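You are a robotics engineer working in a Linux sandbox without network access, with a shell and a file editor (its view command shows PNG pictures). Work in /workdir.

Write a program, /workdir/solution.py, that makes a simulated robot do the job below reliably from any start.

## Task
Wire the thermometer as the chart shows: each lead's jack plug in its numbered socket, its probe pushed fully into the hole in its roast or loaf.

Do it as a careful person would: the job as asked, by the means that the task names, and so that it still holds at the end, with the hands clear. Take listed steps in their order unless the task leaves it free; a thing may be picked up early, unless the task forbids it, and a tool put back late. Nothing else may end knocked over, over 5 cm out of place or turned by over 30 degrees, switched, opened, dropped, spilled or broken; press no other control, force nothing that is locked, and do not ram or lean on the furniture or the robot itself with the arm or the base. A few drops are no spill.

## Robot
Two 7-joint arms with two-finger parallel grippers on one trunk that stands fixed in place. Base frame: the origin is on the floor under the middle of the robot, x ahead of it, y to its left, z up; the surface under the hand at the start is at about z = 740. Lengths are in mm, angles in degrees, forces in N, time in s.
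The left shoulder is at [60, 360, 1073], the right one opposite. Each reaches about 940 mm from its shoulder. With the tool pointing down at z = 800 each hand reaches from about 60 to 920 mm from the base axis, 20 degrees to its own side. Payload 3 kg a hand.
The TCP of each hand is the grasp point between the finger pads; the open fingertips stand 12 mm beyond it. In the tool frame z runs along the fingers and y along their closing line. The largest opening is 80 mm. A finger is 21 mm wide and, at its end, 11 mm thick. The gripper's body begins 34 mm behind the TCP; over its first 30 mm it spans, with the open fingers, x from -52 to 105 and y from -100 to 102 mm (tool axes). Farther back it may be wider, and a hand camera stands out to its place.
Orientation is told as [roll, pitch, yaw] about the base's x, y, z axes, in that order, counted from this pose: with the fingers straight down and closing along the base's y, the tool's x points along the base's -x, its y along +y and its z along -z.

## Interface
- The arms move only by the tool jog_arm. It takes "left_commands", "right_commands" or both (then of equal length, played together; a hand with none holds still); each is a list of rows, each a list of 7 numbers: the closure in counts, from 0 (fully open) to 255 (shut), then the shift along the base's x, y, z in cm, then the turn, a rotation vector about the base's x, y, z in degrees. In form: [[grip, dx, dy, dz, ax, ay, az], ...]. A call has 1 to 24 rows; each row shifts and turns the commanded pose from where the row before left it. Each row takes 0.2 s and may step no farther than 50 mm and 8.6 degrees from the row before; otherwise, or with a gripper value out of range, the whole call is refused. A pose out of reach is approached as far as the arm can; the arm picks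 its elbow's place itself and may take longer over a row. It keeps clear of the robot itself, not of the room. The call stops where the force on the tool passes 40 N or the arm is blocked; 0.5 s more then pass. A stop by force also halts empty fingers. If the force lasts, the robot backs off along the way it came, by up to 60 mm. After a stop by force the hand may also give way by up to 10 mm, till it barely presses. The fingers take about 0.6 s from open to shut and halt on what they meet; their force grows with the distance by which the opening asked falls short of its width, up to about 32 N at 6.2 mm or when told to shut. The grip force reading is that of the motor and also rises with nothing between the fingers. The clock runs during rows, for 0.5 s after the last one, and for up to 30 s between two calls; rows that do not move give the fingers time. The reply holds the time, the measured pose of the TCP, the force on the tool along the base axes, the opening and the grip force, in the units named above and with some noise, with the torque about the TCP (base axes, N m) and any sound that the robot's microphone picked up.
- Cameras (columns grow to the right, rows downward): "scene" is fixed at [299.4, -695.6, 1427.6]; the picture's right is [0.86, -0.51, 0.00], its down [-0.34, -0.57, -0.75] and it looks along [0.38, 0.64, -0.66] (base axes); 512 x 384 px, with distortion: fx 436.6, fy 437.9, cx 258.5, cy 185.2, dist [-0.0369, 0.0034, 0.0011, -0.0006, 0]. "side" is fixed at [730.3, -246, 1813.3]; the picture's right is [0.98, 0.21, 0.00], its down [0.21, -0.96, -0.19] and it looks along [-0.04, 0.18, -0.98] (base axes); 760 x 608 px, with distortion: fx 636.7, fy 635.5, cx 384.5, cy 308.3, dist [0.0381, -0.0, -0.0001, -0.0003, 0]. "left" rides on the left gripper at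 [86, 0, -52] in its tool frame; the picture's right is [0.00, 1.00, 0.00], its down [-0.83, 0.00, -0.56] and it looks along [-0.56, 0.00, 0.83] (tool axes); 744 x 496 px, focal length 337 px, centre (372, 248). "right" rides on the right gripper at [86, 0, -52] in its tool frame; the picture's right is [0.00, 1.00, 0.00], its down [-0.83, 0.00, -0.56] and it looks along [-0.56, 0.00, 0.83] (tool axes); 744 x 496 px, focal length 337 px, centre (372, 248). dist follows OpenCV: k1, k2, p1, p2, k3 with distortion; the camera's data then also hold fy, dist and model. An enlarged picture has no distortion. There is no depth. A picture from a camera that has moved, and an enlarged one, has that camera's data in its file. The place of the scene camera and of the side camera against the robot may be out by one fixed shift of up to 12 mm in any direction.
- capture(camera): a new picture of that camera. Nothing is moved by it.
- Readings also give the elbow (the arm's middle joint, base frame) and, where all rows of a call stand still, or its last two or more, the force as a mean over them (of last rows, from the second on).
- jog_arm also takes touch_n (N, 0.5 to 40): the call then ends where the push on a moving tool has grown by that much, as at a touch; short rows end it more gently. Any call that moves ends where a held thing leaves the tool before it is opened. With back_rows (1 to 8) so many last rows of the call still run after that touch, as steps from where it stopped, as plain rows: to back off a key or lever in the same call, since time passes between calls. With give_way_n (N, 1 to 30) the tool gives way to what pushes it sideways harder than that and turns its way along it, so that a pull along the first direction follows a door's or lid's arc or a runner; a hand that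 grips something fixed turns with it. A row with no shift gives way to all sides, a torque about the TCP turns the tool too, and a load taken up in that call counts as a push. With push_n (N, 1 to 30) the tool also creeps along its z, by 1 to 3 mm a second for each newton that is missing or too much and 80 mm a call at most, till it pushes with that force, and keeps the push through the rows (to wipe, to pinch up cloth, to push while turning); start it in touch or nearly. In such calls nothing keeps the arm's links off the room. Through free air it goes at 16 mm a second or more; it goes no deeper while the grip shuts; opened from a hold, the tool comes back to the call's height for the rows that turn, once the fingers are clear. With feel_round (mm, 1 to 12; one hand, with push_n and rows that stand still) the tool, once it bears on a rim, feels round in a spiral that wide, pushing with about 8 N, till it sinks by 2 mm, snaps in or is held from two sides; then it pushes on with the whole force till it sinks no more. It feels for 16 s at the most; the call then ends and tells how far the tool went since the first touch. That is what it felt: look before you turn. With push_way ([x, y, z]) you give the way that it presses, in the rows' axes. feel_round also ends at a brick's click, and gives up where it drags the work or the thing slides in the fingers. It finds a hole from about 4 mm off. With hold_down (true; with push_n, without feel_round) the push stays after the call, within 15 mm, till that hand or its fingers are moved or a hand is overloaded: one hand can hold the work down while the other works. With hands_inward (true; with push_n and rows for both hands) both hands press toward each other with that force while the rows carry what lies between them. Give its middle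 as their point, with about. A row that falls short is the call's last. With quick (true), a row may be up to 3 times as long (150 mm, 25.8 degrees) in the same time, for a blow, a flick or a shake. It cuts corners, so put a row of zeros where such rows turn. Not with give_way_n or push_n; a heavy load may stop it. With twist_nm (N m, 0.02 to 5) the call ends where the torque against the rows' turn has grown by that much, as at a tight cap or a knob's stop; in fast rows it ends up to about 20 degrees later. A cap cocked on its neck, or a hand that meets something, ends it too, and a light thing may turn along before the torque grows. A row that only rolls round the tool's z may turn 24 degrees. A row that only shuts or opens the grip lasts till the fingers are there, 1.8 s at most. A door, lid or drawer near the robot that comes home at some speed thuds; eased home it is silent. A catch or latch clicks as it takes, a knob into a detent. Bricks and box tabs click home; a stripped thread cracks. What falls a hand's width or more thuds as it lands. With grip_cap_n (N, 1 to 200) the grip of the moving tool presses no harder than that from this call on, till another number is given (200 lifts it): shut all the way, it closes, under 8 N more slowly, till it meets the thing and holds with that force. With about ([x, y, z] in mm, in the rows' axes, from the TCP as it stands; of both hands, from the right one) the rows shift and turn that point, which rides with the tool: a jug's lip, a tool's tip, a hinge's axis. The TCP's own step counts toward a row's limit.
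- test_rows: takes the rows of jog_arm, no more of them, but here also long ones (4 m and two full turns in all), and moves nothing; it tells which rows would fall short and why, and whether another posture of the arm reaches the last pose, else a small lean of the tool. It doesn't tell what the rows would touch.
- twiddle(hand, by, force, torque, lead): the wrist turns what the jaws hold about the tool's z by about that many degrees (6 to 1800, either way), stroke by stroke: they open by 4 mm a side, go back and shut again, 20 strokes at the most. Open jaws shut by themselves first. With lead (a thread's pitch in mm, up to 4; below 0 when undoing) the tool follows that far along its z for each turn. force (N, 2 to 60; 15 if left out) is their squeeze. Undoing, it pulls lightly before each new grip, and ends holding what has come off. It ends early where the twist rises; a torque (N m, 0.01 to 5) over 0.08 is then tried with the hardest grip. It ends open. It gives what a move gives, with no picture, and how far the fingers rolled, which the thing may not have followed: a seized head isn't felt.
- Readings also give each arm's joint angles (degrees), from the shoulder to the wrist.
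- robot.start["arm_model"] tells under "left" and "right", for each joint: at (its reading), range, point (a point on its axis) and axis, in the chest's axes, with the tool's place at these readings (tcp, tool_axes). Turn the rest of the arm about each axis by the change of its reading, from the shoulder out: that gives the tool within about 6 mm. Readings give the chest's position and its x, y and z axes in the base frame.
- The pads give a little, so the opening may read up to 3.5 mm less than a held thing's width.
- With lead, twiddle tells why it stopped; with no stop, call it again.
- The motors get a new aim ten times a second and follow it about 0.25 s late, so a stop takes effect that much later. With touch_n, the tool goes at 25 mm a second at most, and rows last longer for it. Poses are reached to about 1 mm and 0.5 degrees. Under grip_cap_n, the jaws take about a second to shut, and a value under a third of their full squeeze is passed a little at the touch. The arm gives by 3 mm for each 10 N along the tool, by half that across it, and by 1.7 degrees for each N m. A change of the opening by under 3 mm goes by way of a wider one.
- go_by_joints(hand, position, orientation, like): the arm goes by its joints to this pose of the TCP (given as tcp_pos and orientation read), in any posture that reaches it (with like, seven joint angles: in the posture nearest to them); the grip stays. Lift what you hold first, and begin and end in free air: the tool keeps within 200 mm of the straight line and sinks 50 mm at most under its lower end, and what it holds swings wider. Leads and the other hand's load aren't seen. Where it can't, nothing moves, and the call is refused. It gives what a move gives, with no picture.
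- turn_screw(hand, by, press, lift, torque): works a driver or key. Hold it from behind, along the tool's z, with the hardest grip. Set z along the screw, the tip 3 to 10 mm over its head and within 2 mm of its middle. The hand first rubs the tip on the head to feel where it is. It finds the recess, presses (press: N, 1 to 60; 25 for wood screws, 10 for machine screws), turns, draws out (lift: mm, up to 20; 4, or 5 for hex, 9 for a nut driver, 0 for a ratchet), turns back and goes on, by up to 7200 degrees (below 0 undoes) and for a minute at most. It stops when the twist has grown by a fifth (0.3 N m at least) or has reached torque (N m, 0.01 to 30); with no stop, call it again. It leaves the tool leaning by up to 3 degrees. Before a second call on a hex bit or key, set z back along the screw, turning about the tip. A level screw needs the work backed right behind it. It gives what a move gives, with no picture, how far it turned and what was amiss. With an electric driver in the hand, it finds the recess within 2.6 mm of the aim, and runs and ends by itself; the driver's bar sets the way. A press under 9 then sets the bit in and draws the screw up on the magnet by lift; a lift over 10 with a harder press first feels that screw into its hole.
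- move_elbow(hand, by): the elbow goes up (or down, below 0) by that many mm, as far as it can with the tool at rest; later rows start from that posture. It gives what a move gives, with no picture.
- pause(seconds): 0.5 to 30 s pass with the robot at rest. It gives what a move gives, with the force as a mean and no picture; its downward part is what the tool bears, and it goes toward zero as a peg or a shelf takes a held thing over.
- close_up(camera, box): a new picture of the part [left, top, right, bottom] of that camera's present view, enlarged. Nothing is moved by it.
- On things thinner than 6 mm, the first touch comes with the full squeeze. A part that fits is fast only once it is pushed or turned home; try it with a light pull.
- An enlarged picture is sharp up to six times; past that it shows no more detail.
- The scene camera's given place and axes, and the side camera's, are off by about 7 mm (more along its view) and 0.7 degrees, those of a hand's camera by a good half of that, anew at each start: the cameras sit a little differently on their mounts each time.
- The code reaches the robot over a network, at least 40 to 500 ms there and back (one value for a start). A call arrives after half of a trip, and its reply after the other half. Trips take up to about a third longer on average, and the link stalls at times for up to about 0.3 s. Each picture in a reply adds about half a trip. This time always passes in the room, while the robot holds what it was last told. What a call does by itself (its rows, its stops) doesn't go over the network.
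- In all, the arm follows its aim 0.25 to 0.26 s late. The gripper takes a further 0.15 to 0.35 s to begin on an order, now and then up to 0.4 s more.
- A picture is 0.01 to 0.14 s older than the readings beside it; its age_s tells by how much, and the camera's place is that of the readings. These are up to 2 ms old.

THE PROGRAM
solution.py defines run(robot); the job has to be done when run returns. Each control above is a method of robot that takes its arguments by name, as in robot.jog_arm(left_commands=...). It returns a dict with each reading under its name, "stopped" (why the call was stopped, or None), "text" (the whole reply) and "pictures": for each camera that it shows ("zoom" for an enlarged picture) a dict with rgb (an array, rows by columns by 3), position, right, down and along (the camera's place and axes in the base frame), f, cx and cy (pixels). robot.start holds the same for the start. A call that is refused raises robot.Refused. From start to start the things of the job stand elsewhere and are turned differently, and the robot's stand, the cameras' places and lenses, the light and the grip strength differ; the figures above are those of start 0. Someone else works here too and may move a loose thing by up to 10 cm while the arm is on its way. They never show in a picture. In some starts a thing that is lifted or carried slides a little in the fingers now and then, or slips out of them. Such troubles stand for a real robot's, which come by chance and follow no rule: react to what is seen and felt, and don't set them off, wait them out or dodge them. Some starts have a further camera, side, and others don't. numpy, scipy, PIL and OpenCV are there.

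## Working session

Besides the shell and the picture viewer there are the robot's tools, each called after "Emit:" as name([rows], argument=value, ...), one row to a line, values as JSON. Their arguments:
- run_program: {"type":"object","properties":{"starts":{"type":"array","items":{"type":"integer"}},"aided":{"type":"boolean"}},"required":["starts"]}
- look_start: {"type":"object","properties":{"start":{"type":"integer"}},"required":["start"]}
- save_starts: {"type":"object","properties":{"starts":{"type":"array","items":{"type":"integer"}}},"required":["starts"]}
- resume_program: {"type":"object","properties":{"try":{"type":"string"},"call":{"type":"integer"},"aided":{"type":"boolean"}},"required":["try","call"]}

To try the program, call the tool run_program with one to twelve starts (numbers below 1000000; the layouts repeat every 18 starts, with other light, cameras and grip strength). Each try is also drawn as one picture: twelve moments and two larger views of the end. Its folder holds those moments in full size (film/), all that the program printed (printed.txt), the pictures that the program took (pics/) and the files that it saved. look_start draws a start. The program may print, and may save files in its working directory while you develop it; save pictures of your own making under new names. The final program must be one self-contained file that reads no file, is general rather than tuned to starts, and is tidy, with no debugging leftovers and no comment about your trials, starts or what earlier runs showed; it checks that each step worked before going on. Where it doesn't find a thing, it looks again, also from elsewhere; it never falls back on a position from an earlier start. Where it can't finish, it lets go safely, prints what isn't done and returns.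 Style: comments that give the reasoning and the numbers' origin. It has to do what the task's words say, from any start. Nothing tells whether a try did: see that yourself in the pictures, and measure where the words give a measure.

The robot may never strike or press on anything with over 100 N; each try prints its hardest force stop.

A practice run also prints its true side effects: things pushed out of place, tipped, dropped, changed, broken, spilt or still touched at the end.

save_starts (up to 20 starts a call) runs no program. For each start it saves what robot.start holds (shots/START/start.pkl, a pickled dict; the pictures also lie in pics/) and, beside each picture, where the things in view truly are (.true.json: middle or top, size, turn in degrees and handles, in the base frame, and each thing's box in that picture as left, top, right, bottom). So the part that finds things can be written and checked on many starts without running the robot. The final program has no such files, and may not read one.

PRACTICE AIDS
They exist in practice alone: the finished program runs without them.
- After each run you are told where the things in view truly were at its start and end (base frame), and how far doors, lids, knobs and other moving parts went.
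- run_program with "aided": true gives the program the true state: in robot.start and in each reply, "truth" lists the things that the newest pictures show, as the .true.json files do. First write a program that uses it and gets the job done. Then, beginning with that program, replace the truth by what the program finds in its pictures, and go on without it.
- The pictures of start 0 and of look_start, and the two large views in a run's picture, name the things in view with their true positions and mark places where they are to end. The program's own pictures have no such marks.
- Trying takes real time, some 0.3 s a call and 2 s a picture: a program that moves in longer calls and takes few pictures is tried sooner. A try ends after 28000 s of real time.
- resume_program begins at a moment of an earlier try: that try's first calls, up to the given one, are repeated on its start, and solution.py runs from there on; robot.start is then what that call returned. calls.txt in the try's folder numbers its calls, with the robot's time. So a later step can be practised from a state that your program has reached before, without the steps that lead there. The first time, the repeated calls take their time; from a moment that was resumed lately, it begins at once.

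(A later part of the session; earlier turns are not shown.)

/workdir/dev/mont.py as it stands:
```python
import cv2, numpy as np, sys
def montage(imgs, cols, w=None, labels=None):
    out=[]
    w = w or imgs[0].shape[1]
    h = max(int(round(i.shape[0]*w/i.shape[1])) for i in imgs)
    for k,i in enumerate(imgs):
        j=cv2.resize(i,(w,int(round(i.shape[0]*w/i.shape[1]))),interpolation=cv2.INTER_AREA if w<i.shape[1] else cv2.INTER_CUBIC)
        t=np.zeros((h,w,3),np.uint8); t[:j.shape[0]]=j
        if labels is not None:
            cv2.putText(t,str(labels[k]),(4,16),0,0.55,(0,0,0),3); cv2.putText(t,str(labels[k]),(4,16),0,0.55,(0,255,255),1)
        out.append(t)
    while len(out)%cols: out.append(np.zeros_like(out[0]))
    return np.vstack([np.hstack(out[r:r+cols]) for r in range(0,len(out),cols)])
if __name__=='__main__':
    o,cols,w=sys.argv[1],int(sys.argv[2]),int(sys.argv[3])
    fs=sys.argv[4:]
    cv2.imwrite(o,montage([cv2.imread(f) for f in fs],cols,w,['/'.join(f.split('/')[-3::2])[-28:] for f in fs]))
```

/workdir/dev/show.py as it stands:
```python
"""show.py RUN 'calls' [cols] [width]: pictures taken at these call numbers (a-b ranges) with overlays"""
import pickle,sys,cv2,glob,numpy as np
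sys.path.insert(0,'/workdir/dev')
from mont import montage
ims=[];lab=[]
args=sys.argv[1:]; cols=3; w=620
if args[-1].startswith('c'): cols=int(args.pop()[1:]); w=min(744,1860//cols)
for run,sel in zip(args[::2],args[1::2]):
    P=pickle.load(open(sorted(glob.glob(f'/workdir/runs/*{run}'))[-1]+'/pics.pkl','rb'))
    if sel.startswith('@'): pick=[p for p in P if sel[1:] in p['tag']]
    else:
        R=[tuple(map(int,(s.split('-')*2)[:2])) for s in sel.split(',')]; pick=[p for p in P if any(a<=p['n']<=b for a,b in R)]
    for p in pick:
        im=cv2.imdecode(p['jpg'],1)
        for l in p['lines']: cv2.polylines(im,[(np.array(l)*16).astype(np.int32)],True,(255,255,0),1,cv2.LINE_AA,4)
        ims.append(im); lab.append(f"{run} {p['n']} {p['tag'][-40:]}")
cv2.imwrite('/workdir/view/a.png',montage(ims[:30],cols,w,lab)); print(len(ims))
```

```bash
cd /workdir && cat dev/src/f_skills.py
```

```text
# -------------------------------------------------------------------------- taking an end

# How an end is held: from above and behind, the fingers leaning toward the point so that
# the camera sees along it.  `lean`: as far as the camera stays off the table (plug), or
# less, so that the needle shows beyond the handle (probe).  `back`: the TCP's place behind
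# the body's middle, which leaves the housing short of the face that the end goes into.
# `held`: the opening read with it in the grip (the pads give by about 1.5 mm).
GRIPS = {PLUG: dict(lean=22, back=10, held=(9.3, 12.2)), PROBE: dict(lean=16, back=12, held=(11.3, 14.2))}
FINGERTIPS_DOWN = TABLE + 15    # the TCP's height when the leaning fingertips meet the table
CARRY = TABLE + 75              # above the seated ends (55), low enough to drag the lead little
ABOVE_ALL = TABLE + 160         # the fingertips clear the thermometer (128)


def open_for(shape):
    """3.5 mm of play on each side: more would only gather the cables that lie beside it."""
    return 2 * shape.radius + 6.5


def grasp_pose(end):
    """The TCP and the tool's axes for a lying end, fingertips on the table."""
    grip = GRIPS[end.shape]
    tcp = end.at - frame(end.yaw)[:, 0] * grip["back"]
    return np.r_[tcp[:2], FINGERTIPS_DOWN], tool_pose(end.yaw, grip["lean"])


def lower(hand, position, tool=None, touch=6):
    """A guarded move near things, where nothing is expected in the way."""
    if hand.go(position, tool, step=5, settle=2, touch_n=touch)["stopped"]:
        raise Trouble("the hand met something on its way")


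def touch_down(hand, depth):
    """Down till the hand bears on something, at most `depth`; the height reached."""
    hand.shift(-UP * depth, step=1.2, touch_n=3)
    return hand.tcp[2]


def pick(hand, end, cable_near):
    """Take a lying end and lift it; its pose in the tool frame."""
    shape = end.shape
    hand.grip = hand.counts(open_for(shape))
    tcp, tool = grasp_pose(end)
    hand.go(np.r_[tcp[:2], ABOVE_ALL], tool)
    lower(hand, tcp + UP * 45)

    # Close in on it by its own picture: it may have been moved, and the arm is only good to 2 mm.
    for height, reach, spread in ((14, 14, (5, 6, 1.5, 6, 4)),) + ((14, 4, (2, 3, 1.5, 3, 3)),) * 4:
        view = hand.look_at(end.at, 330)
        end, quality = fit_end(view, end, spread, reach, finger_mask(view, hand.opening))
        if quality < 0.4:
            raise Trouble("it is not where it was seen")
        tcp, tool = grasp_pose(end)
        off, twist = tcp + UP * height - view.tcp, turn_between(view.tool, tool)
        ahead, left, up = off @ frame(end.yaw)
        if abs(ahead) < 2 and abs(left) < 1.2 and abs(up) < 5 and abs(twist[2]) < 3:
            break
        if hand.shift(off, twist, step=5, settle=2, touch_n=6)["stopped"]:
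            raise Trouble("the hand met something above it")

    # A fingertip may come to rest on a cable (3.8 mm) and still grip well.  On the bare table
    # it is lifted to about that height beside a cable, so that it closes over it, not round it.
    above = touch_down(hand, height + 5) - FINGERTIPS_DOWN
    if above > 6.5:
        raise Trouble("a finger landed on something")
    if above < 1.5:
        hand.shift(UP * ((2.5 if cable_near else 1) - above))
    held = end.into(hand.tcp, hand.tool)
    hand.open_to(0)
    low, high = GRIPS[shape]["held"]
    if not low < hand.opening < high:
        raise Trouble(f"the fingers closed to {hand.opening:.1f} mm")
    hand.shift(UP * (CARRY - hand.tcp[2]), step=12)
    # Closing has centred it between the pads and turned it along them.
    way = unit(held.way * [1, 0, 1])
    return see_held(hand, held.posed(held.at * [1, 0, 1], along_pads(way)))[0]


def along_pads(way):
    """Axes in the tool frame with x along `way` and y along the closing line."""
    up = unit(np.cross(way, [0, 1, 0]))
    return np.column_stack([way, np.cross(up, way), up])


def see_held(hand, held):
    """The held end's pose in the tool frame, measured anew, and the picture."""
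    if hand.opening < GRIPS[held.shape]["held"][0] - 2:
        raise Trouble("it is no longer in the fingers")
    view = hand.look_at(held.out_of(hand.tcp, hand.tool).place(np.array([8.0, 0, 0])), 300)
    hidden = finger_mask(view, hand.opening)
    best, quality = None, 0
    # It may have slid along the pads or tipped between them since it was last seen.
    for slide, tip in ((0, 0), (0, 9), (0, -9), (6, 0), (-6, 0), (0, 20), (0, -20), (6, 12), (6, -12)):
        guess = held.posed(held.at + held.way * slide, turn([0, tip, 0]) @ held.axes).out_of(view.tcp, view.tool)
        fitted, score = fit_end(view, guess, (4, 1.5, 3, 2, 8), 4, hidden)
        if score > quality:
            best, quality = fitted, score
        if quality > 0.7:
            break
    if quality < 0.45:
        raise Trouble("it can't be made out in the fingers")
    return best.into(view.tcp, view.tool), view


def rake(hand, start, distance):
    """Draw what lies under the shut fingertips toward the robot."""
    hand.grip = hand.counts(1.5)
    hand.go(np.r_[start[:2], ABOVE_ALL], RAKE_TOOL)
    lower(hand, start + UP * 16)
    if touch_down(hand, 21) > FINGERTIPS_DOWN + 14:
        raise Trouble("the fingers landed on something")
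    hand.shift([-distance, 0, 0], step=4, push_n=2, push_way=[0, 0, -1])
    hand.shift([4, 0, 30], step=15)


RAKE_TOOL = tool_pose(0, 23)    # leaning so, the housing stands only 31 mm ahead of the TCP


# -------------------------------------------------------------------------- putting it in

def holding_pose(held, target, gap, roll):
    """The TCP and tool axes that put the held end in line, its point `gap` short of the mouth."""
    tool = frame(target.yaw, 0, roll) @ along_pads(held.way).T
    return target.at - target.axes[:, 0] * gap - tool @ held.tip, tool


def housing_room(held, pivot=0.0):
    """How far the body's front stands ahead of the housing, after the hand has turned by
    `pivot` degrees about the pads."""
    centre = pad_centre(held)
    corner = centre + turn([0, -pivot, 0]) @ (HOUSING_CORNER - centre)
    return (held.at - corner) @ held.way + held.shape.body / 2


def pad_centre(held):
    """The point of the held end's axis that lies midway between the pads' edges."""
    return held.at - held.way * held.at[0] / held.way[0]


class Insertion:
    """Brings a held end into its socket or hole, watching both in one picture: whatever is
    wrong with the camera's pose then shifts them alike."""

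    def __init__(self, hand, held, target, roll, offsets):
        self.hand, self.held, self.target, self.roll, self.offsets = hand, held, target, roll, offsets
        self.way = target.axes[:, 0]

    def measure(self, reach):
        """The mouth as seen from the point (ahead, left, up), and the turn still to make."""
        hand = self.hand
        self.held, view = see_held(hand, self.held)
        end = self.held.out_of(view.tcp, view.tool)
        hidden = finger_mask(view, hand.opening)
        fill_hull(hidden, view.project(end.place(end.shape.corners)))
        if end.shape is PLUG:
            hidden |= sum(tint(view.rgb, colour) for colour in COLOURS) > 0.8     # cables, seated plugs
            circles = (self.offsets, RING_RADIUS, True)
        else:
            needle = grid((0, end.shape.body / 2 + end.shape.point + 1), (-1.8, 1.8), (-1.8, 1.8))
            fill_hull(hidden, view.project(end.place(needle)))
            circles = ([0], HOLE_RADIUS, False)
        seen, quality = fit_circles(view, self.target, *circles, (1.0, 5, 5, 0.1), reach, hidden)
        if quality < 0.5:
            raise TargetLost(f"its {'socket' if end.shape is PLUG else 'hole'} is not where it was seen")
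        self.target = seen
        tool = holding_pose(self.held, seen, 0, self.roll)[1]
        return (seen.at - end.tip) @ seen.axes, turn_between(view.tool, tool)

    def line_up(self, gap, within, reach=3, aside=0.0):
        """Set the point `gap` before the mouth (and `aside` to its left); the gap reached."""
        for _ in range(7):
            off, twist = self.measure(reach)
            off -= [gap, -aside, 0]
            twisted = np.linalg.norm(twist) > 1.5
            if np.hypot(*off[1:]) < within and abs(off[0]) < 2 and not twisted:
                break
            off[0] *= abs(off[0]) > 1
            lever = self.hand.tool @ self.held.tip
            twist *= twisted
            self.hand.shift(self.target.axes @ off + lever - turn(twist) @ lever, twist,
                            step=2, settle=2, touch_n=4)
        return gap + off[0]

    def depth(self):
        return self.hand.tcp @ self.way

    def feel(self, distance):
        """Creep ahead till something is touched.  The stop comes 0.25 s late and the arm
        gives 1 mm for 2.3 N: at 3.5 mm a second the push stays under the 7 N that would
        slide the thermometer."""
        return self.hand.shift(self.way * distance, step=0.7, touch_n=2.5)

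    def push_home(self, travel, stride):
        """Push on till the snap is heard, for `travel` at most.  Between strides the hand
        gives way to side loads, which would add friction and slide the work."""
        hand, start, rest = self.hand, self.depth(), self.rest
        while self.depth() - start < travel:
            steps = [np.r_[self.way * stride / 4, 0, 0, 0]] * 4 + [np.zeros(6)] * 4
            reply = hand.play(steps)
            if "snap" in reply["heard"]:
                hand.shift(self.way * 0.8, settle=1)
                return
            load = np.array(hand.read("mean force")) - rest
            if reply["stopped"] or load @ self.way < -14:
                break
            side = load - self.way * (load @ self.way)
            if np.linalg.norm(side) > 1.5:
                hand.shift(np.clip(side / 3, -1, 1))
        raise Trouble("it did not snap home")

    def plug_in(self):
        hand = self.hand
        self.line_up(12, 2, reach=10)
        self.rest = hand.force()
        # The pin hides behind the body and depth shows poorly from behind, so the face is
        # felt first, on the ring beside the mouth.
        gap = self.line_up(6, 1.5, aside=4.5)
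        if not self.feel(gap + 7)["stopped"]:
            raise TargetLost("the thermometer's face was not met")
        face = self.depth()
        for _ in range(5):
            hand.shift(self.way * (face - 3 - self.depth()), settle=1)
            self.settle_at(face)
            self.line_up(3, 0.6)
            self.feel(face + 9 - self.depth())
            if self.depth() > face + 2.5:
                break
        else:
            raise Trouble("the pin did not find the socket")

        # The housing would meet the face before the plug is home.  With the pin holding the
        # plug in line, the grip is eased and the hand tips back about the pads.
        pivot = next(p for p in range(0, 40, 2) if housing_room(self.held, p) > 6)
        entered = self.depth() - face
        if pivot:
            hand.play([np.zeros(6)] * 4, grip_cap_n=2)
            about = hand.tool @ pad_centre(self.held)
            hand.play([np.r_[0, 0, 0, -hand.tool[:, 1]]] * pivot + [np.zeros(6)] * 2, about=about.tolist())
            hand.play([np.zeros(6)] * 4, grip_cap_n=200)
        self.push_home(PLUG.point - entered + 9, 2)

    def settle_at(self, face):
        """Take the felt face over into the target, so that seen and felt depth agree."""
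        tip = self.hand.tcp + self.hand.tool @ self.held.tip + self.way * (face - self.depth())
        self.target = Target(self.target.at + self.way * ((tip - self.target.at) @ self.way), self.target.yaw)

    def probe_in(self):
        hand = self.hand
        self.line_up(18, 2, reach=12)
        self.rest = hand.force()
        for _ in range(4):
            gap = self.line_up(7, 0.8)
            face = self.depth() + gap
            # The needle slides in with about 1 N; beside the hole it meets the face at once.
            if not hand.shift(self.way * (gap + 14), step=1.0, touch_n=3)["stopped"] or self.depth() > face + 8:
                break
            hand.shift(self.way * (face - 10 - self.depth()), step=4, settle=1)
        else:
            raise Trouble("the needle did not find the hole")
        # The food may slide up to 20 mm, till it meets the back of its tin.
        self.push_home(face + PROBE.point + 26 - self.depth(), 5)


class TargetLost(Trouble):
    """A socket or hole has to be looked for anew."""
```

```bash
cd /workdir && cat dev/src/g_plan.py
```

```text
# ------------------------------------------------------------------------------- the job

class Wiring:
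    """Looks at the table, takes the end that is easiest to get, seats it, and looks again."""

    def __init__(self, robot):
        self.robot = robot
        latest = dict(robot.start)
        self.hands = {name: Hand(robot, name, latest) for name in HANDS}
        self.middle = 0.0           # y of the thermometer
        self.chart = self.sockets = None
        self.holes, self.tins = {}, {}
        self.seated = {}            # (colour, shape): the end as it was left
        self.failures = {(colour, shape): 0 for colour in COLOURS for shape in (PLUG, PROBE)}

    # ---- looking

    def park(self, hand):
        """Up and aside, where the open hand's camera sees its half of the table from above."""
        hand.grip = 0
        hand.aim_camera([570, self.middle + 280 * SIDE[hand.name], TABLE + 330], -12)

    def calibrate_cameras(self):
        for hand in self.hands.values():
            for _ in range(3):
                if hand.opening < 79:
                    hand.open_to(80)
                hand.mount, quality = calibrate(hand.picture([130, 200, 614, 496]), hand.opening)
                if quality > 0.6:
                    break
                self.park(hand)
            else:
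                raise Trouble(f"the {hand.name} camera does not show its fingers")

    def search(self, hand, eyes, lean, find, what):
        """Look from one place after another till `find` makes something of the picture."""
        for eye in eyes:
            hand.aim_camera(eye, lean)
            found = find()
            if found is not None:
                return found
        raise Trouble(f"{what} was not found")

    def locate_sockets(self):
        hand = self.hands["left" if self.middle > -40 else "right"]
        for shifts in ((0, 120, -120, 240, -240), (0, 20, -20)):    # find it, then face it squarely
            self.sockets = self.search(hand, [(540, self.middle + y, TABLE + 190) for y in shifts], 15,
                                       lambda: find_thermometer(hand.look(), 80), "the thermometer")
            squarely = abs(self.sockets.at[1] - self.middle) < 60
            self.middle = self.sockets.at[1]
            if squarely:
                break
        return hand

    def locate_holes(self):
        pairs = []
        for name, hand in self.hands.items():
            side = SIDE[name]       # a tin stands on each side of the thermometer
            eyes = [(x, self.middle + side * y, TABLE + z)
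                    for x, y, z in ((540, 265, 190), (560, 230, 160), (560, 330, 170), (600, 280, 220), (480, 280, 190))]

            def find():
                return pair_holes([hole for hole in find_holes(hand.look())
                                   if (hole[0][1] - self.middle) * side > 90])

            pairs += self.search(hand, eyes, 15, find, f"the food on the {name}")
            self.park(hand)
        names, _ = name_foods([colour for _, colour in pairs], FOOD_FACES)
        self.holes = {name: hole for name, (hole, _) in zip(names, pairs)}
        self.tins = [Target((a.at + b.at) / 2, a.yaw) for (a, _), (b, _) in (pairs[:2], pairs[2:])]

    def look_round(self):
        self.calibrate_cameras()
        for hand in self.hands.values():
            self.park(hand)
        hand = self.locate_sockets()
        eyes = [(x, self.middle + y, TABLE + z) for x, y, z in ((600, 0, 440), (640, 70, 400), (620, -70, 470))]
        boxes = itertools.cycle(([120, 0, 624, 336], None))
        self.chart = self.search(hand, [eye for eye in eyes for _ in range(2)], 32,
                                 lambda: read_chart(hand.look(next(boxes))), "the chart")
        self.park(hand)
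        self.locate_holes()

    def socket_number(self, colour):
        return [c for c, _ in self.chart].index(colour)

    def target(self, colour, shape):
        if shape is PROBE:
            return self.holes[dict(self.chart)[colour]]
        offset = SOCKET_OFFSETS[self.socket_number(colour)]
        return Target(self.sockets.at + self.sockets.axes[:, 1] * offset, self.sockets.yaw)

    def blocks(self, but=None):
        """What stands up from the table.  The sizes were measured in the pictures."""
        blocks = [Block("thermometer", self.sockets, (0, 100), 85, TABLE + 128)]
        blocks += [Block(name, hole, (0, 175), 55, TABLE + 105) for name, hole in self.holes.items()]
        blocks += [Block("tin", tin, (-17, 190), 145, TABLE + 18) for tin in self.tins]
        blocks += [Block("end", Target(end.at, end.yaw), (-end.shape.body / 2 - 16, end.shape.body / 2),
                         end.shape.radius, end.at[2] + end.shape.radius) for end in self.seated.values()]
        return [block for block in blocks if block.name != but]

    def survey(self):
        """The table and the loose ends on it."""
        views = [hand.look() for hand in self.hands.values()]
        survey = Survey(views, self.blocks())
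        loose = []
        for colour in COLOURS:
            shapes = [shape for shape in (PLUG, PROBE) if (colour, shape) not in self.seated]
            loose += survey.find(colour, shapes) if shapes else []
        return survey, loose

    # ---- choosing

    @staticmethod
    def clutter(end, survey, loose):
        """What lies in the way of gripping an end: the shares of the fingertips' landing
        places that cables cover, of the end itself that they cross, and whether another
        end lies under a fingertip."""
        r, half, level = end.shape.radius, end.shape.body / 2, frame(end.yaw)
        base = np.r_[end.at[:2], TABLE + 2]
        along = np.arange(-9, 13.0) - GRIPS[end.shape]["back"] + 3
        across = np.arange(r + 1.5, r + 18)
        landing = base + grid(along, np.r_[across, -across], [0]) @ level.T
        over = end.at + grid(np.arange(-half - 25, half + end.shape.point), (-1, 1), [0]) @ level.T
        cables = np.max([survey.colour_at(colour, landing) for colour in COLOURS if colour != end.colour], 0)
        crossing = np.max([survey.colour_at(colour, over) for colour in COLOURS if colour != end.colour], 0)
        blocked = False
        for other in loose:
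            if (other.colour, other.shape) != (end.colour, end.shape):
                x, y, _ = ((landing - other.at) @ frame(other.yaw)).T
                length = other.shape.body / 2
                blocked |= ((np.abs(x) < length + 2) & (np.abs(y) < other.shape.radius - 1)).any()
                blocked |= ((x > 0) & (x < length + other.shape.point) & (np.abs(y) < 1)).any()
        return cables.mean(), crossing.mean(), blocked

    def rake_plan(self, end):
        """Where to land behind an end that lies too near the tins for the hand's wide body,
        and how far to draw it; None if it can be gripped where it is."""
        blocks = self.blocks()
        tcp, tool = grasp_pose(end)
        need = next((d for d in range(0, 200, 4) if clearance(tcp - [d, 0, 0], tool, 20, blocks) > 4), 200)
        if need == 0:
            return None
        # The fingertips' rear edge is 9 mm behind the TCP at the height of a body.
        spots = [end.at + [end.shape.radius + 11, 0, 0],
                 end.at - end.way * (end.shape.body / 2 + 16) + [12, 0, 0],
                 end.at - end.way * (end.shape.body / 2 + 16) + [7, 0, 0]]
        spots = [np.r_[spot[:2], FINGERTIPS_DOWN] for spot in spots]
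        start = max(spots, key=lambda spot: min(clearance(spot, RAKE_TOOL, 0, blocks), 3))
        return start, start[0] - end.at[0] - 12 + need + 12

    def choose(self, survey, loose):
        """The next end to take, its rake plan, and whether a cable lies beside it."""
        options = []
        for end in loose:
            if end.shape is PROBE and (end.colour, PLUG) not in self.seated:
                continue        # the task names the plug first
            cables, crossing, blocked = self.clutter(end, survey, loose)
            plan = self.rake_plan(end)
            # Plugs lie where the seated leads' loops will fall, so they go first; likewise
            # the probes for the inner foods, whose loops stay clear of the outer probes.
            outward = abs(self.target(end.colour, end.shape).at[1] - self.middle)
            cost = (outward / 200 + 6 * cables + 25 * crossing + 10 * blocked + 2.5 * (plan is not None)
                    + 2 * self.failures[end.colour, end.shape])
            options.append((cost, end, plan, cables > 0.01))
        return min(options, key=lambda option: option[0])[1:] if options else None

    def hands_for(self, y):
        return [self.hands[name] for name in (HANDS if y > self.middle else HANDS[::-1])]

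    def rolls(self, held, target):
        """Rolls about the end's axis, best first: the hand's wide body has to pass the
        neighbours that stand farther forward than the target."""
        own = "thermometer" if held.shape is PLUG else dict(self.chart)[held.colour]
        blocks = self.blocks(but=own)

        def room(roll):
            poses = [holding_pose(held, target, gap, roll) for gap in (10, -held.shape.point - 3)]
            return min(clearance(tcp, tool, 20, blocks) for tcp, tool in poses)

        rolls = sorted(range(-30, 31, 10), key=abs)
        rooms = {roll: room(roll) for roll in rolls}
        return sorted((roll for roll in rolls if rooms[roll] > min(1, max(rooms.values()) - 1)),
                      key=lambda roll: -min(rooms[roll], 7))

    def carry_path(self, start, held, target, roll):
        """Poses from above the place of picking to before the target.  The hand turns only
        where its body (radius 112) is clear of all that stands."""
        front = min([self.sockets.at[0] - 8] + [hole.at[0] - 10 for hole in self.holes.values()])
        tcp, tool = holding_pose(held, target, 30, roll)
        back = np.r_[min(start[0][0], front - 120), start[0][1], CARRY]
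        before = tcp - target.axes[:, 0] * max(0, tcp[0] - (front - 120))
        return [(back, start[1]), (np.r_[before[:2], CARRY], tool), (tcp + UP * 8, tool)]

    # ---- doing

    def seat(self, end, cable_near):
        target = self.target(end.colour, end.shape)
        tcp, tool = grasp_pose(end)
        expected = end.posed(end.at, frame(end.yaw)).into(tcp, tool)
        approach = [(np.r_[tcp[:2], ABOVE_ALL], tool), (tcp, tool)]
        for hand, roll in itertools.product(self.hands_for(end.at[1]), self.rolls(expected, target)):
            home = holding_pose(expected, target, -end.shape.point - 8, roll)
            if hand.reaches(approach + self.carry_path((tcp, tool), expected, target, roll) + [home]):
                break
        else:
            raise Trouble("no hand reaches both it and its place")
        self.busy = hand
        held = pick(hand, end, cable_near)
        for position, orientation in self.carry_path((hand.tcp, hand.tool), held, target, roll):
            if hand.go(position, orientation, step=20)["stopped"]:
                raise Trouble("the hand met something while carrying")
        offsets = SOCKET_OFFSETS - SOCKET_OFFSETS[self.socket_number(end.colour)]
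        insertion = Insertion(hand, held, target, roll, offsets)
        if end.shape is PLUG:
            insertion.plug_in()
        else:
            insertion.probe_in()
        mouth = insertion.target
        self.seated[end.colour, end.shape] = end.posed(mouth.at - mouth.axes[:, 0] * end.shape.body / 2, mouth.axes)
        hand.open_to(open_for(end.shape) + 2)
        hand.shift(UP * 40 - mouth.axes[:, 0] * 20, step=15)

    def withdraw(self, hand):
        if hand.grip > hand.counts(15):
            hand.open_to(20)
        hand.shift([-10, 0, max(0, ABOVE_ALL - hand.tcp[2])], step=25)
        self.park(hand)

    def work(self):
        self.look_round()
        for _ in range(30):
            if len(self.seated) == 8:
                return
            survey, loose = self.survey()
            choice = self.choose(survey, loose)
            if choice is None:
                raise Trouble("an end is not to be seen")
            end, plan, cable_near = choice
            self.busy = None
            try:
                if plan:
                    self.busy = self.hands_for(end.at[1])[0]
                    rake(self.busy, *plan)
                else:
                    self.seat(end, cable_near)
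            except Trouble as trouble:
                print(f"{end}: {trouble}")
                self.failures[end.colour, end.shape] += 1
            if self.busy:
                self.withdraw(self.busy)


def run(robot):
    job = Wiring(robot)
    try:
        job.work()
    except Trouble as trouble:
        print("Stopped:", trouble)
    missing = [f"{colour} {shape.name}" for colour, shape in job.failures if (colour, shape) not in job.seated]
    print("Not done: " + ", ".join(missing) if missing else "All four leads are wired.")
```

```bash
cd /workdir && cut -c1-260 runs/022_start3/log.txt | sed -n 1,130p
```

```text
[3] aim_camera>go>shift>play l 6 g 0 [ 86.8  20.2 -52.3] [ 0. 12.  0.]  -> [640.9, 281.8, 1002.3] [-0.1, 11.8, -0.2] F [-0.1, -0.3, -1.0] w 80.1  
[4] aim_camera>go>shift>play r 7 g 0 [  96.8 -116.8  -44.1] [ 0. 12.  0.]  -> [644.2, -280.5, 1002.2] [-0.1, 12.0, -0.1] F [0.0, 0.1, 0.5] w 79.9  
[5] aim_camera>go>shift>play l 10 g 0 [  -4.6 -281.3 -100.4] [  0. -27.   0.]  -> [636.3, -2.1, 902.8] [0.0, -14.7, 0.1] F [-1.1, 0.3, -1.2] w 80.1  
[6]   circ [762.3  10.3 786.8] yaw 0.1 q 1.00
[7] aim_camera>go>shift>play l 10 g 0 [ 64.2  12.4 278.7] [  0. -17.  -0.]  -> [704.0, 11.5, 1179.1] [-0.2, -31.8, 0.0] F [0.1, 0.5, 0.1] w 80.1  
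[9] aim_camera>go>shift>play l 11 g 0 [ -60.7  278.8 -177.8] [ 0. 44.  0.]  -> [642.2, 292.4, 1001.6] [0.1, 11.9, 0.0] F [-0.3, -0.3, -1.0] w 80.1  
[10] aim_camera>go>shift>play l 7 g 0 [ -5.7 -17.1 -99.6] [ -0. -27.  -0.]  -> [636.0, 273.4, 901.5] [0.2, -14.7, 0.2] F [-0.7, -0.1, -1.2] w 80.1  
[11]   circ [646.6 101.7 784.5] yaw 0.0 q 0.72
[11]   circ [742.6 342.3 784.5] yaw -0.0 q 1.00
[11]   circ [751.1 203.9 784.5] yaw 0.0 q 1.00
[12] aim_camera>go>shift>play l 7 g 0 [ 7.3 16.9 99.8] [-0. 27. -0.]  -> [644.0, 291.4, 1001.4] [-0.3, 11.4, -0.1] F [0.1, 0.3, 0.1] w 80.1  
[13] aim_camera>go>shift>play r 7 g 0 [  -7.6   25.3 -100.5] [  0. -27.   0.]  -> [636.3, -253.9, 900.1] [0.2, -14.8, 0.1] F [-0.6, 0.6, -0.5] w 79.9  
[14]   circ [ 769.8 -329.7  784.5] yaw 0.0 q 0.78
[14]   circ [ 770.3 -190.3  784.5] yaw -0.0 q 1.00
[15] aim_camera>go>shift>play r 7 g 0 [  7.  -15.8 101.2] [-0. 27. -0.]  -> [643.3, -271.7, 1001.8] [-0.3, 12.0, 0.4] F [0.6, -0.3, -0.4] w 79.9  
[15] CHART [('blue', 'pork roast'), ('yellow', 'bread loaf'), ('green', 'beef roast'), ('red', 'meat loaf')] [array([ 1.8, -4.1, -1.4,  0.1,  0.2,  0.5]), array([ 3.7, -1.7, -3.6, -0.1, -0.1, -0.1])] {'beef roast': (array([742.6, 342.3, 784.5]), 3.5), 'bread l
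[17] LOOSE blue plug [638. 246.] 92 [0.0, 0.0, 0.0]; blue probe [ 653. -297.] -88 [0.0, 0.0, 0.0]; yellow plug [ 583. -204.] -92 [0.0, 0.0, 0.0]; yellow probe [606. 339.] 88 [0.0, 0.0, 0.0]; green plug [ 680. -210.] -91 [0.009999999776482582, 0.0, 0.0]; green 
[17] CHOOSE yellow plug None False
[18] test []
[19] pick>go>shift>play r 15 g 194 [ -59.8   77.5 -101.8] [-27. -27. -90.]  -> [583.8, -192.0, 901.0] [0.3, -21.9, -92.6] F [0.6, 0.1, 0.1] w 19.0   T [583.0, -209.0, 746.0] 90
[20] lower>go>shift>play r 24 g 194 [  -0.3   -2.2 -101. ] [0. 0. 0.] {'touch_n': 6} -> [584.3, -193.2, 798.9] [0.3, -22.0, -92.5] F [0.0, 0.2, -0.5] w 19.0   T [583.0, -209.0, 746.0] 90
[21] lower>go>shift>play r 1 g 194 [0. 0. 0.] [0. 0. 0.] {'touch_n': 6} -> [584.2, -193.2, 798.9] [0.2, -22.0, -92.5] F [0.65, 0.02, -0.07] w 19.0   T [583.0, -209.0, 746.0] 90
[22]   fit yellow plug [ 582.2 -203.4  746.7] yaw -92.2 up -0.4 q 0.81 tool [10.2 -0.7 51.5] lean 22.3 err [-2.6 -1.1  0.7] 90
[23] seat>pick>shift>play r 10 g 194 [ -0.5   0.3 -29.3] [-0.  0.  0.] {'touch_n': 6} -> [583.0, -195.9, 771.1] [0.2, -22.0, -92.5] F [-0.06, -0.25, -0.1] w 19.0   T [583.0, -209.0, 746.0] 90
[24]   fit yellow plug [ 582.2 -205.6  745.9] yaw -92.5 up 0.3 q 0.92 tool [-0.5 -0.5 26.2] lean 21.5 err [-0.4 -1.  -0.1] 90
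[25] pick>touch_down>shift>play r 16 g 194 [  0.   0. -19.] [0. 0. 0.] {'touch_n': 3} -> [584.4, -195.2, 755.5] [0.2, -22.0, -92.5] F [-0.7, 0.6, 0.9] w 19.0 stopped in row 14 (right hand): the force on the tool change  T [583.0, -209.0, 746.0] 90
[26] seat>pick>shift>play r 1 g 194 [0.  0.  0.5] [0. 0. 0.]  -> [585.1, -195.1, 755.6] [0.3, -22.0, -92.5] F [0.3, -0.9, 0.0] w 19.0   T [583.0, -209.0, 746.0] 90
[27] seat>pick>open_to>play r 2 g 255 [0. 0. 0.] [0. 0. 0.]  -> [585.0, -195.0, 755.4] [0.0, -22.2, -92.4] F [0.03, 0.13, -0.03] w 11.0   T [584.0, -208.0, 746.0] 91
[28] seat>pick>shift>play r 7 g 255 [ 0.   0.  59.6] [0. 0. 0.]  -> [584.6, -194.2, 817.0] [0.0, -22.2, -92.4] F [-0.2, -0.4, -0.3] w 11.0   T [584.0, -208.0, 807.0] 91
[29]   fit yellow plug [ 583.  -206.9  807. ] yaw -91.3 up 1.4 q 1.00 tool [-8.   0.1 14.6] lean 20.9 err [ 1.9 -1.   0.1] 91
[30] seat>go>shift>play r 1 g 255 [ 0.  0. -2.] [0. 0. 0.]  -> [584.5, -194.8, 814.2] [0.0, -22.2, -92.4] F [0.0, 0.5, 0.2] w 11.0   T [584.0, -208.0, 804.0] 91
[31] seat>go>shift>play r 16 g 255 [ 28.1 224.    0.8] [ 1.  1. 91.]  -> [613.9, 29.2, 815.3] [0.0, -20.9, -1.1] F [-0.5, -0.4, -0.3] w 11.0   T [626.0, 29.0, 804.0] 89
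[32] seat>go>shift>play r 6 g 255 [77.7  0.2 -9.7] [0. 0. 0.]  -> [690.1, 30.2, 804.6] [0.0, -21.0, -0.8] F [0.8, 0.2, 0.2] w 11.0   T [704.0, 30.0, 795.0] 90
[33]   fit yellow plug [701.7  30.4 794.6] yaw -0.0 up -0.3 q 1.00 tool [-7. -0. 14.] lean 21.3 err [ 0.7  0.4 -0.4] 90
[33]   circ [763.9  29.  787.8] yaw 0.0 q 1.00
[33]   off [34.2 -1.4 -6.7] twist [-0.2 -0.3  0.1]
[34] plug_in>line_up>shift>play r 14 g 255 [22.2 -1.4 -6.7] [0. 0. 0.] {'touch_n': 4} -> [710.6, 28.0, 799.4] [0.0, -21.0, -0.8] F [-0.16, -0.11, -0.35] w 11.0   T [724.0, 28.0, 789.0] 90
[35]   fit yellow plug [722.8  28.  787.9] yaw -0.2 up -0.2 q 0.98 tool [-6.9 -0.1 14. ] lean 21.3 err [ 1.8 -0.  -1.1] 90
[35]   circ [764.9  28.8 786.9] yaw -0.0 q 1.00
[35]   off [14.1  0.9 -0.8] twist [-0.2 -0.2  0.1]
[36] plug_in>line_up>shift>play r 4 g 255 [ 2.1  0.9 -0.8] [0. 0. 0.] {'touch_n': 4} -> [713.9, 30.2, 798.4] [0.0, -21.0, -0.8] F [0.26, 0.07, -0.2] w 11.0   T [727.0, 29.0, 788.0] 90
[37]   fit yellow plug [723.8  29.5 786.9] yaw -0.2 up -0.3 q 0.98 tool [-7.  -0.1 14. ] lean 21.2 err [-0.2  0.5 -1.1] 90
[37]   circ [763.2  29.1 787. ] yaw 0.0 q 1.00
[37]   off [11.4 -0.3  0.3] twist [-0.1 -0.3  0.3]
[38] seat>plug_in>force>play r 4 g 255 [0. 0. 0.] [0. 0. 0.]  -> [713.9, 30.2, 798.5] [0.0, -21.0, -0.8] F [-0.01, -0.17, 0.0] w 11.0   T [727.0, 29.0, 788.0] 90
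[39]   fit yellow plug [723.7  29.5 786.9] yaw -0.2 up -0.3 q 0.98 tool [-6.9 -0.1 13.9] lean 21.3 err [-0.3  0.5 -1.1] 90
[39]   circ [763.2  29.1 787. ] yaw 0.1 q 1.00
[39]   off [11.5 -0.3  0.3] twist [-0.1 -0.3  0.3]
[40] plug_in>line_up>shift>play r 6 g 255 [5.5 4.2 0.3] [0. 0. 0.] {'touch_n': 4} -> [717.5, 33.5, 797.7] [0.0, -21.0, -0.8] F [0.1, -0.03, -0.07] w 11.0   T [732.0, 33.0, 787.0] 90
[41]   fit yellow plug [727.6  32.7 786.7] yaw 0.1 up -0.1 q 0.94 tool [-6.8  0.  13.9] lean 21.2 err [-1.4 -0.3 -0.3] 90
[41]   circ [762.5  28.1 787.1] yaw 0.1 q 1.00
[41]   off [ 6.8 -4.7  0.4] twist [-0.2 -0.1 -0. ]
[42] plug_in>feel>shift>play r 20 g 255 [13.8  0.   0. ] [0. 0. 0.] {'touch_n': 2.5} -> [724.2, 32.7, 797.2] [0.0, -21.0, -0.8] F [0.5, -1.7, -0.8] w 11.0 stopped in row 12 (right hand): the force on the tool change  T [738.0, 33.0, 787.0] 90
[43] seat>plug_in>shift>play r 2 g 255 [-3. -0.  0.] [0. 0. 0.]  -> [723.2, 34.0, 796.0] [0.0, -21.0, -0.8] F [-0.1, 0.5, -0.3] w 11.0   T [736.0, 33.0, 786.0] 90
[44]   fit yellow plug [732.9  33.6 785.7] yaw 0.0 up -0.0 q 0.96 tool [-6.9  0.  13.9] lean 21.1 err [-0.1  0.6 -0.3] 90
[44]   circ [763.8  29.2 787.3] yaw 0.1 q 0.98
[44]   off [ 2.9 -4.4  1.6] twist [-0.2 -0.   0. ]
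[45] plug_in>line_up>shift>play r 5 g 255 [ 0.  -4.4  1.6] [0. 0. 0.] {'touch_n': 4} -> [722.7, 29.2, 798.0] [0.0, -21.0, -0.8] F [-0.08, 0.05, -0.11] w 11.0   T [736.0, 29.0, 788.0] 90
[46]   fit yellow plug [732.4  29.  787.9] yaw -0.3 up -0.3 q 0.98 tool [-6.8 -0.1 13.9] lean 21.4 err [ 0.4 -0.  -0.1] 90
[46]   circ [763.4  28.4 787.6] yaw 0.1 q 1.00
[46]   off [ 2.9 -0.5 -0.1] twist [-0.1 -0.3  0.4]
[47] plug_in>feel>shift>play r 16 g 255 [10.5  0.   0. ] [0. 0. 0.] {'touch_n': 2.5} -> [725.1, 28.3, 800.5] [0.0, -21.0, -0.8] F [-0.6, -0.1, -0.7] w 11.0 stopped in row 9 (right hand): the force on the tool changed  T [739.0, 28.0, 789.0] 90
[48] seat>plug_in>shift>play r 2 g 255 [-3.9 -0.   0. ] [0. 0. 0.]  -> [723.3, 28.6, 799.1] [0.0, -21.0, -0.8] F [-0.7, 0.7, 0.7] w 11.0   T [736.0, 28.0, 790.0] 90
[49]   fit yellow plug [733.6  27.7 788.8] yaw -0.1 up -0.4 q 0.96 tool [-6.8 -0.1 13.9] lean 21.4 err [ 0.6 -0.3 -0.2] 90
[49]   circ [763.8  28.8 787.2] yaw 0.0 q 0.98
[49]   off [ 2.2  1.1 -1.4] twist [-0.2 -0.4  0.1]
[50] plug_in>line_up>shift>play r 3 g 255 [-0.   1.1 -1.4] [0. 0. 0.] {'touch_n': 4} -> [722.1, 28.8, 798.9] [0.0, -21.0, -0.8] F [0.02, 0.33, -0.23] w 11.0   T [736.0, 29.0, 788.0] 90
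[51]   fit yellow plug [733.2  29.6 787.6] yaw -0.3 up -0.3 q 0.98 tool [-6.8 -0.1 13.9] lean 21.4 err [ 0.2  0.6 -0.4] 90
[51]   circ [763.8  29.1 787.4] yaw 0.0 q 1.00
[51]   off [ 2.6 -0.4 -0.1] twist [-0.1 -0.3  0.3]
[52] plug_in>feel>shift>play r 16 g 255 [11.1  0.   0. ] [0. 0. 0.] {'touch_n': 2.5} -> [725.4, 30.2, 797.1] [0.1, -21.1, -0.7] F [-0.7, -0.6, 0.5] w 11.0 stopped in row 8 (right hand): the force on the tool changed  T [739.0, 30.0, 788.0] 90
[53] seat>plug_in>shift>play r 2 g 255 [-4.2 -0.   0. ] [0. 0. 0.]  -> [722.4, 30.8, 798.0] [0.1, -21.0, -0.7] F [-0.4, 0.7, 0.0] w 11.0   T [735.0, 30.0, 788.0] 90
[54]   fit yellow plug [732.2  30.4 788.3] yaw -0.3 up -0.3 q 0.98 tool [-6.8 -0.1 13.9] lean 21.4 err [0.2 0.3 0.2] 90
[54]   circ [763.9  29.1 788.4] yaw 0.0 q 0.98
[54]   off [ 3.6 -1.1  0.4] twist [-0.2 -0.3  0.3]
[55] plug_in>line_up>shift>play r 3 g 255 [ 0.  -1.1  0.4] [0. 0. 0.] {'touch_n': 4} -> [721.2, 28.8, 798.5] [0.1, -21.0, -0.7] F [-0.32, -0.14, -0.39] w 11.0   T [734.0, 29.0, 788.0] 90
[56]   fit yellow plug [731.6  28.7 787.3] yaw -0.3 up -0.4 q 0.98 tool [-6.7 -0.1 13.9] lean 21.4 err [ 0.6 -0.3 -0.7] 90
[56]   circ [763.8  28.3 787.5] yaw 0.0 q 1.00
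[56]   off [ 4.2 -0.3  0.4] twist [-0.1 -0.4  0.3]
[57] plug_in>feel>shift>play r 18 g 255 [12.  0.  0.] [0. 0. 0.] {'touch_n': 2.5} -> [728.7, 28.1, 797.9] [0.1, -21.0, -0.7] F [0.8, 0.9, -0.3] w 11.0 stopped in row 13 (right hand): the force on the tool change  T [742.0, 29.0, 788.0] 90
[58] seat>plug_in>play r 4 g 255 [0. 0. 0.] [0. 0. 0.] {'grip_cap_n': 2} -> [728.2, 29.8, 798.0] [0.2, -21.0, -0.6] F [0.1, 0.4, -0.05] w 11.9   T [741.0, 29.0, 788.0] 90
[59] seat>plug_in>play r 14 g 255 [0. 0. 0.] [ -0. -12.  -0.] {'about': [4.0, -0.1, -10.5]} -> [726.2, 29.7, 796.8] [0.0, -32.8, -0.6] F [-0.34, -0.55, -0.09] w 11.9   T [741.0, 29.0, 788.0] 90
[60] seat>plug_in>play r 4 g 255 [0. 0. 0.] [0. 0. 0.] {'grip_cap_n': 200} -> [726.2, 29.7, 796.8] [0.0, -32.8, -0.6] F [0.02, 0.12, -0.08] w 11.1   T [741.0, 29.0, 788.0] 90
[61] seat>plug_in>push_home>play r 8 g 255 [2. 0. 0.] [0. 0. 0.]  -> [728.9, 30.4, 799.3] [-0.1, -32.8, -0.6] F [-2.21, -0.63, -0.15] w 11.1   T [742.0, 29.0, 788.0] 90
[62] seat>plug_in>push_home>play r 8 g 255 [2. 0. 0.] [0. 0. 0.]  -> [730.3, 29.8, 797.9] [-0.1, -33.1, -0.6] F [-1.2, 0.8, 1.76] w 11.1   T [745.0, 29.0, 788.0] 90
[63] plug_in>push_home>shift>play r 1 g 255 [-0.   0.3  0.6] [0. 0. 0.]  -> [730.3, 29.8, 798.0] [-0.2, -33.0, -0.5] F [-0.2, 0.1, 1.0] w 11.1   T [745.0, 29.0, 788.0] 90
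[64] seat>plug_in>push_home>play r 8 g 255 [2. 0. 0.] [0. 0. 0.]  -> [730.9, 29.8, 798.4] [-0.1, -32.8, -0.5] F [-3.6, 1.2, 0.82] w 11.1   T [746.0, 29.0, 788.0] 90
[65] plug_in>push_home>shift>play r 1 g 255 [-0.   0.5  0.3] [0. 0. 0.]  -> [730.9, 29.8, 798.4] [-0.1, -32.8, -0.5] F [-3.3, 1.5, 1.5] w 11.1   T [746.0, 29.0, 788.0] 90
[66] seat>plug_in>push_home>play r 8 g 255 [2. 0. 0.] [0. 0. 0.]  -> [732.4, 28.8, 798.8] [-0.2, -32.8, -0.6] F [-4.63, -0.33, 0.8] w 11.1   T [747.0, 29.0, 788.0] 90
[67] seat>plug_in>push_home>play r 8 g 255 [2. 0. 0.] [0. 0. 0.]  -> [733.2, 30.0, 797.3] [-0.2, -32.7, -0.6] F [-7.86, -1.26, 1.57] w 11.1   T [748.0, 29.0, 788.0] 90
[68] plug_in>push_home>shift>play r 1 g 255 [ 0.  -0.4  0.5] [0. 0. 0.]  -> [733.9, 29.7, 797.0] [0.2, -32.7, -0.6] F [-5.4, 0.8, -0.1] w 11.1   T [749.0, 29.0, 788.0] 90
[69] seat>plug_in>push_home>play r 8 g 255 [2. 0. 0.] [0. 0. 0.]  -> [736.3, 29.1, 798.2] [0.1, -32.7, -0.7] F [-5.68, 0.51, -0.87] w 11.1  snap T [751.0, 29.0, 788.0] 90
[70] plug_in>push_home>shift>play r 2 g 255 [0.8 0.  0. ] [0. 0. 0.]  -> [736.3, 29.1, 798.2] [0.1, -32.7, -0.7] F [-6.6, 0.5, -0.5] w 11.1   T [751.0, 29.0, 788.0] 90
[71] seat>open_to>play r 2 g 188 [0. 0. 0.] [0. 0. 0.]  -> [736.3, 29.0, 798.2] [0.2, -32.7, -0.5] F [-0.26, 0.14, -0.17] w 21.2   T [751.0, 29.0, 788.0] 90
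[72] seat>shift>play r 5 g 188 [-20.  -0.  40.] [0. 0. 0.]  -> [717.9, 29.4, 838.3] [0.1, -32.7, -0.6] F [0.5, 0.2, -0.2] w 21.2   T [751.0, 29.0, 788.0] 90
[73] withdraw>shift>play r 5 g 188 [-10.    0.   61.7] [0. 0. 0.]  -> [709.1, 29.4, 900.1] [0.2, -32.7, -0.6] F [1.0, -0.4, -0.2] w 21.2   T [751.0, 29.0, 788.0] 90
[74] aim_camera>go>shift>play r 11 g 0 [ -65.8 -299.1  101.2] [ 0. 45.  1.]  -> [642.4, -272.3, 1002.6] [-0.4, 11.9, -0.2] F [0.3, 1.0, -0.6] w 79.5   T [751.0, 29.0, 788.0] 90
[76] LOOSE blue plug [638. 246.] 92 [0.17000000178813934, 0.0, 0.0]; blue probe [ 652. -298.] -88 [0.0, 0.0, 0.0]; yellow probe [605. 365.] 101 [0.0, 0.0, 0.0]; green plug [ 678. -211.] -91 [0.0, 0.0, 0.0]; green probe [696. 333.] 89 [0.009999999776482582, 0.0
[76] CHOOSE red plug None False
[77] test []
[78] pick>go>shift>play l 14 g 194 [ -69.3  -51.7 -101.6] [ 26. -26.  85.]  -> [575.2, 238.6, 901.0] [-0.2, -22.0, 87.6] F [0.0, 0.1, 0.6] w 19.6   T [577.0, 251.0, 746.0] 90
[79] lower>go>shift>play l 24 g 194 [  -0.3    0.7 -101. ] [0. 0. 0.] {'touch_n': 6} -> [573.9, 240.2, 799.0] [-0.2, -22.0, 87.5] F [-0.1, 0.1, 0.1] w 19.6   T [577.0, 251.0, 746.0] 90
[80] lower>go>shift>play l 1 g 194 [0. 0. 0.] [0. 0. 0.] {'touch_n': 6} -> [573.8, 240.2, 799.1] [-0.2, -22.0, 87.5] F [0.31, 0.33, 0.04] w 19.6   T [577.0, 251.0, 746.0] 90
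[81]   fit red plug [575.9 246.5 746.3] yaw 87.6 up -1.5 q 0.80 tool [13.  -2.6 51. ] lean 23.6 err [-1.6  0.9  0.2] 90
[82] seat>pick>shift>play l 10 g 194 [  2.6  -3.  -29.5] [-0.  0.  0.] {'touch_n': 6} -> [576.1, 235.9, 768.6] [0.2, -21.7, 87.5] F [0.24, 0.28, 0.09] w 19.6   T [577.0, 251.0, 746.0] 90
[83]   fit red plug [576.4 248.3 745. ] yaw 87.4 up -0.6 q 0.81 tool [-3.5  0.8 26.3] lean 22.2 err [ 0.3  0.5 -1. ] 90
[84] seat>pick>shift>play l 3 g 194 [-0.8  3.   0.9] [ 0. -0. -0.] {'touch_n': 6} -> [575.6, 240.4, 769.4] [-0.2, -22.1, 87.5] F [-0.2, 0.09, 0.04] w 19.6   T [577.0, 251.0, 746.0] 90
[85]   fit red plug [576.9 248.1 745.8] yaw 87.2 up -0.4 q 0.85 tool [ 0.  -0.5 26. ] lean 22.6 err [ 0.1  0.  -0.2] 90
[86] pick>touch_down>shift>play l 16 g 194 [  0.   0. -19.] [0. 0. 0.] {'touch_n': 3} -> [575.8, 239.9, 754.3] [-0.2, -22.1, 87.5] F [-0.3, -0.3, 0.2] w 19.6 stopped in row 14 (left hand): the force on the tool changed  T [577.0, 251.0, 746.0] 90
[87] seat>pick>shift>play l 1 g 194 [0.  0.  1.7] [0. 0. 0.]  -> [575.8, 239.4, 757.9] [-0.2, -22.1, 87.5] F [-0.3, 0.0, -0.5] w 19.6   T [577.0, 251.0, 746.0] 90
[88] seat>pick>open_to>play l 2 g 255 [0. 0. 0.] [0. 0. 0.]  -> [575.7, 239.5, 757.7] [-0.2, -22.1, 87.5] F [-0.05, 0.03, -0.39] w 11.0   T [577.0, 252.0, 746.0] 90
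[89] seat>pick>shift>play l 7 g 255 [ 0.   0.  57.3] [0. 0. 0.]  -> [575.4, 239.4, 814.5] [-0.2, -22.1, 87.5] F [0.6, 0.1, 0.0] w 11.0   T [576.0, 251.0, 804.0] 90
[90]   fit red plug [576.2 249.1 801.9] yaw 87.5 up 0.7 q 0.78 tool [-5.7 -0.1 14.6] lean 21.5 err [ 1.1  0.7 -2.1] 90
[91] seat>go>shift>play l 1 g 255 [0.  0.  0.5] [0. 0. 0.]  -> [576.5, 239.7, 815.2] [-0.2, -22.1, 87.5] F [0.5, 0.1, -0.9] w 11.0   T [576.0, 251.0, 805.0] 90
[92] seat>go>shift>play l 17 g 255 [  36.1 -286.6   -0.2] [ -0.   1. -87.]  -> [612.8, -47.7, 814.3] [0.1, -21.7, 0.4] F [0.8, 0.4, -0.7] w 11.0   T [624.0, -47.0, 803.0] 89
[93] seat>go>shift>play l 7 g 255 [81.  1. -8.] [-0.  0. -0.]  -> [692.6, -46.5, 805.8] [-0.3, -21.3, 0.0] F [-0.5, 0.2, -0.2] w 11.0   T [705.0, -47.0, 795.0] 91
[94]   fit red plug [701.2 -47.2 793.6] yaw 0.4 up 1.4 q 0.93 tool [-4.7  0.1 14.9] lean 20.0 err [-0.8 -0.1 -1.3] 91
[94]   circ [761.1 -48.  786.5] yaw 0.2 q 1.00
[94]   off [31.9 -1.1 -7.8] twist [ 0.4  1.4 -0.2]
[95] plug_in>line_up>shift>play l 13 g 255 [19.9 -1.1 -7.8] [0. 0. 0.] {'touch_n': 4} -> [712.4, -47.1, 798.2] [-0.3, -21.4, 0.0] F [-0.19, 0.03, -0.09] w 11.0   T [724.0, -47.0, 788.0] 91
[96]   fit red plug [721.1 -47.4 786.8] yaw 0.3 up 1.4 q 0.93 tool [-4.6  0.  14.8] lean 19.9 err [ 0.1 -0.4 -1.1] 91
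[96]   circ [762.6 -47.4 787.1] yaw 0.2 q 1.00
[96]   off [13.5 -0.2 -0.4] twist [ 0.4  1.4 -0.1]
[97] seat>plug_in>force>play l 4 g 255 [0. 0. 0.] [0. 0. 0.]  -> [712.5, -47.1, 798.3] [-0.3, -21.4, 0.0] F [0.13, -0.01, 0.02] w 11.0   T [724.0, -47.0, 788.0] 91
[98]   fit red plug [721.2 -47.4 786.8] yaw 0.3 up 1.5 q 0.93 tool [-4.7  0.  14.9] lean 19.8 err [ 0.2 -0.3 -1.1] 91
[98]   circ [762.7 -47.4 787.1] yaw 0.2 q 1.00
[98]   off [13.5 -0.2 -0.5] twist [ 0.4  1.5 -0.1]
[99] plug_in>line_up>shift>play l 7 g 255 [7.8 4.3 0.5] [ 0.  2. -0.] {'touch_n': 4} -> [722.2, -41.8, 801.3] [0.1, -20.0, -0.7] F [0.16, 0.37, -0.07] w 11.0   T [733.0, -43.0, 789.0] 90
[100]   fit red plug [729.  -44.7 787.4] yaw 0.0 up -0.1 q 0.91 tool [-4.3  0.  14.6] lean 20.0 err [-1.  -1.7 -1.6] 90
[100]   circ [762.2 -49.5 786.6] yaw 0.2 q 1.00
```

```bash
cd /workdir && python3 dev/show.py 022_start3 100-107,250-252,283-285,303-305
```

```text
8
```

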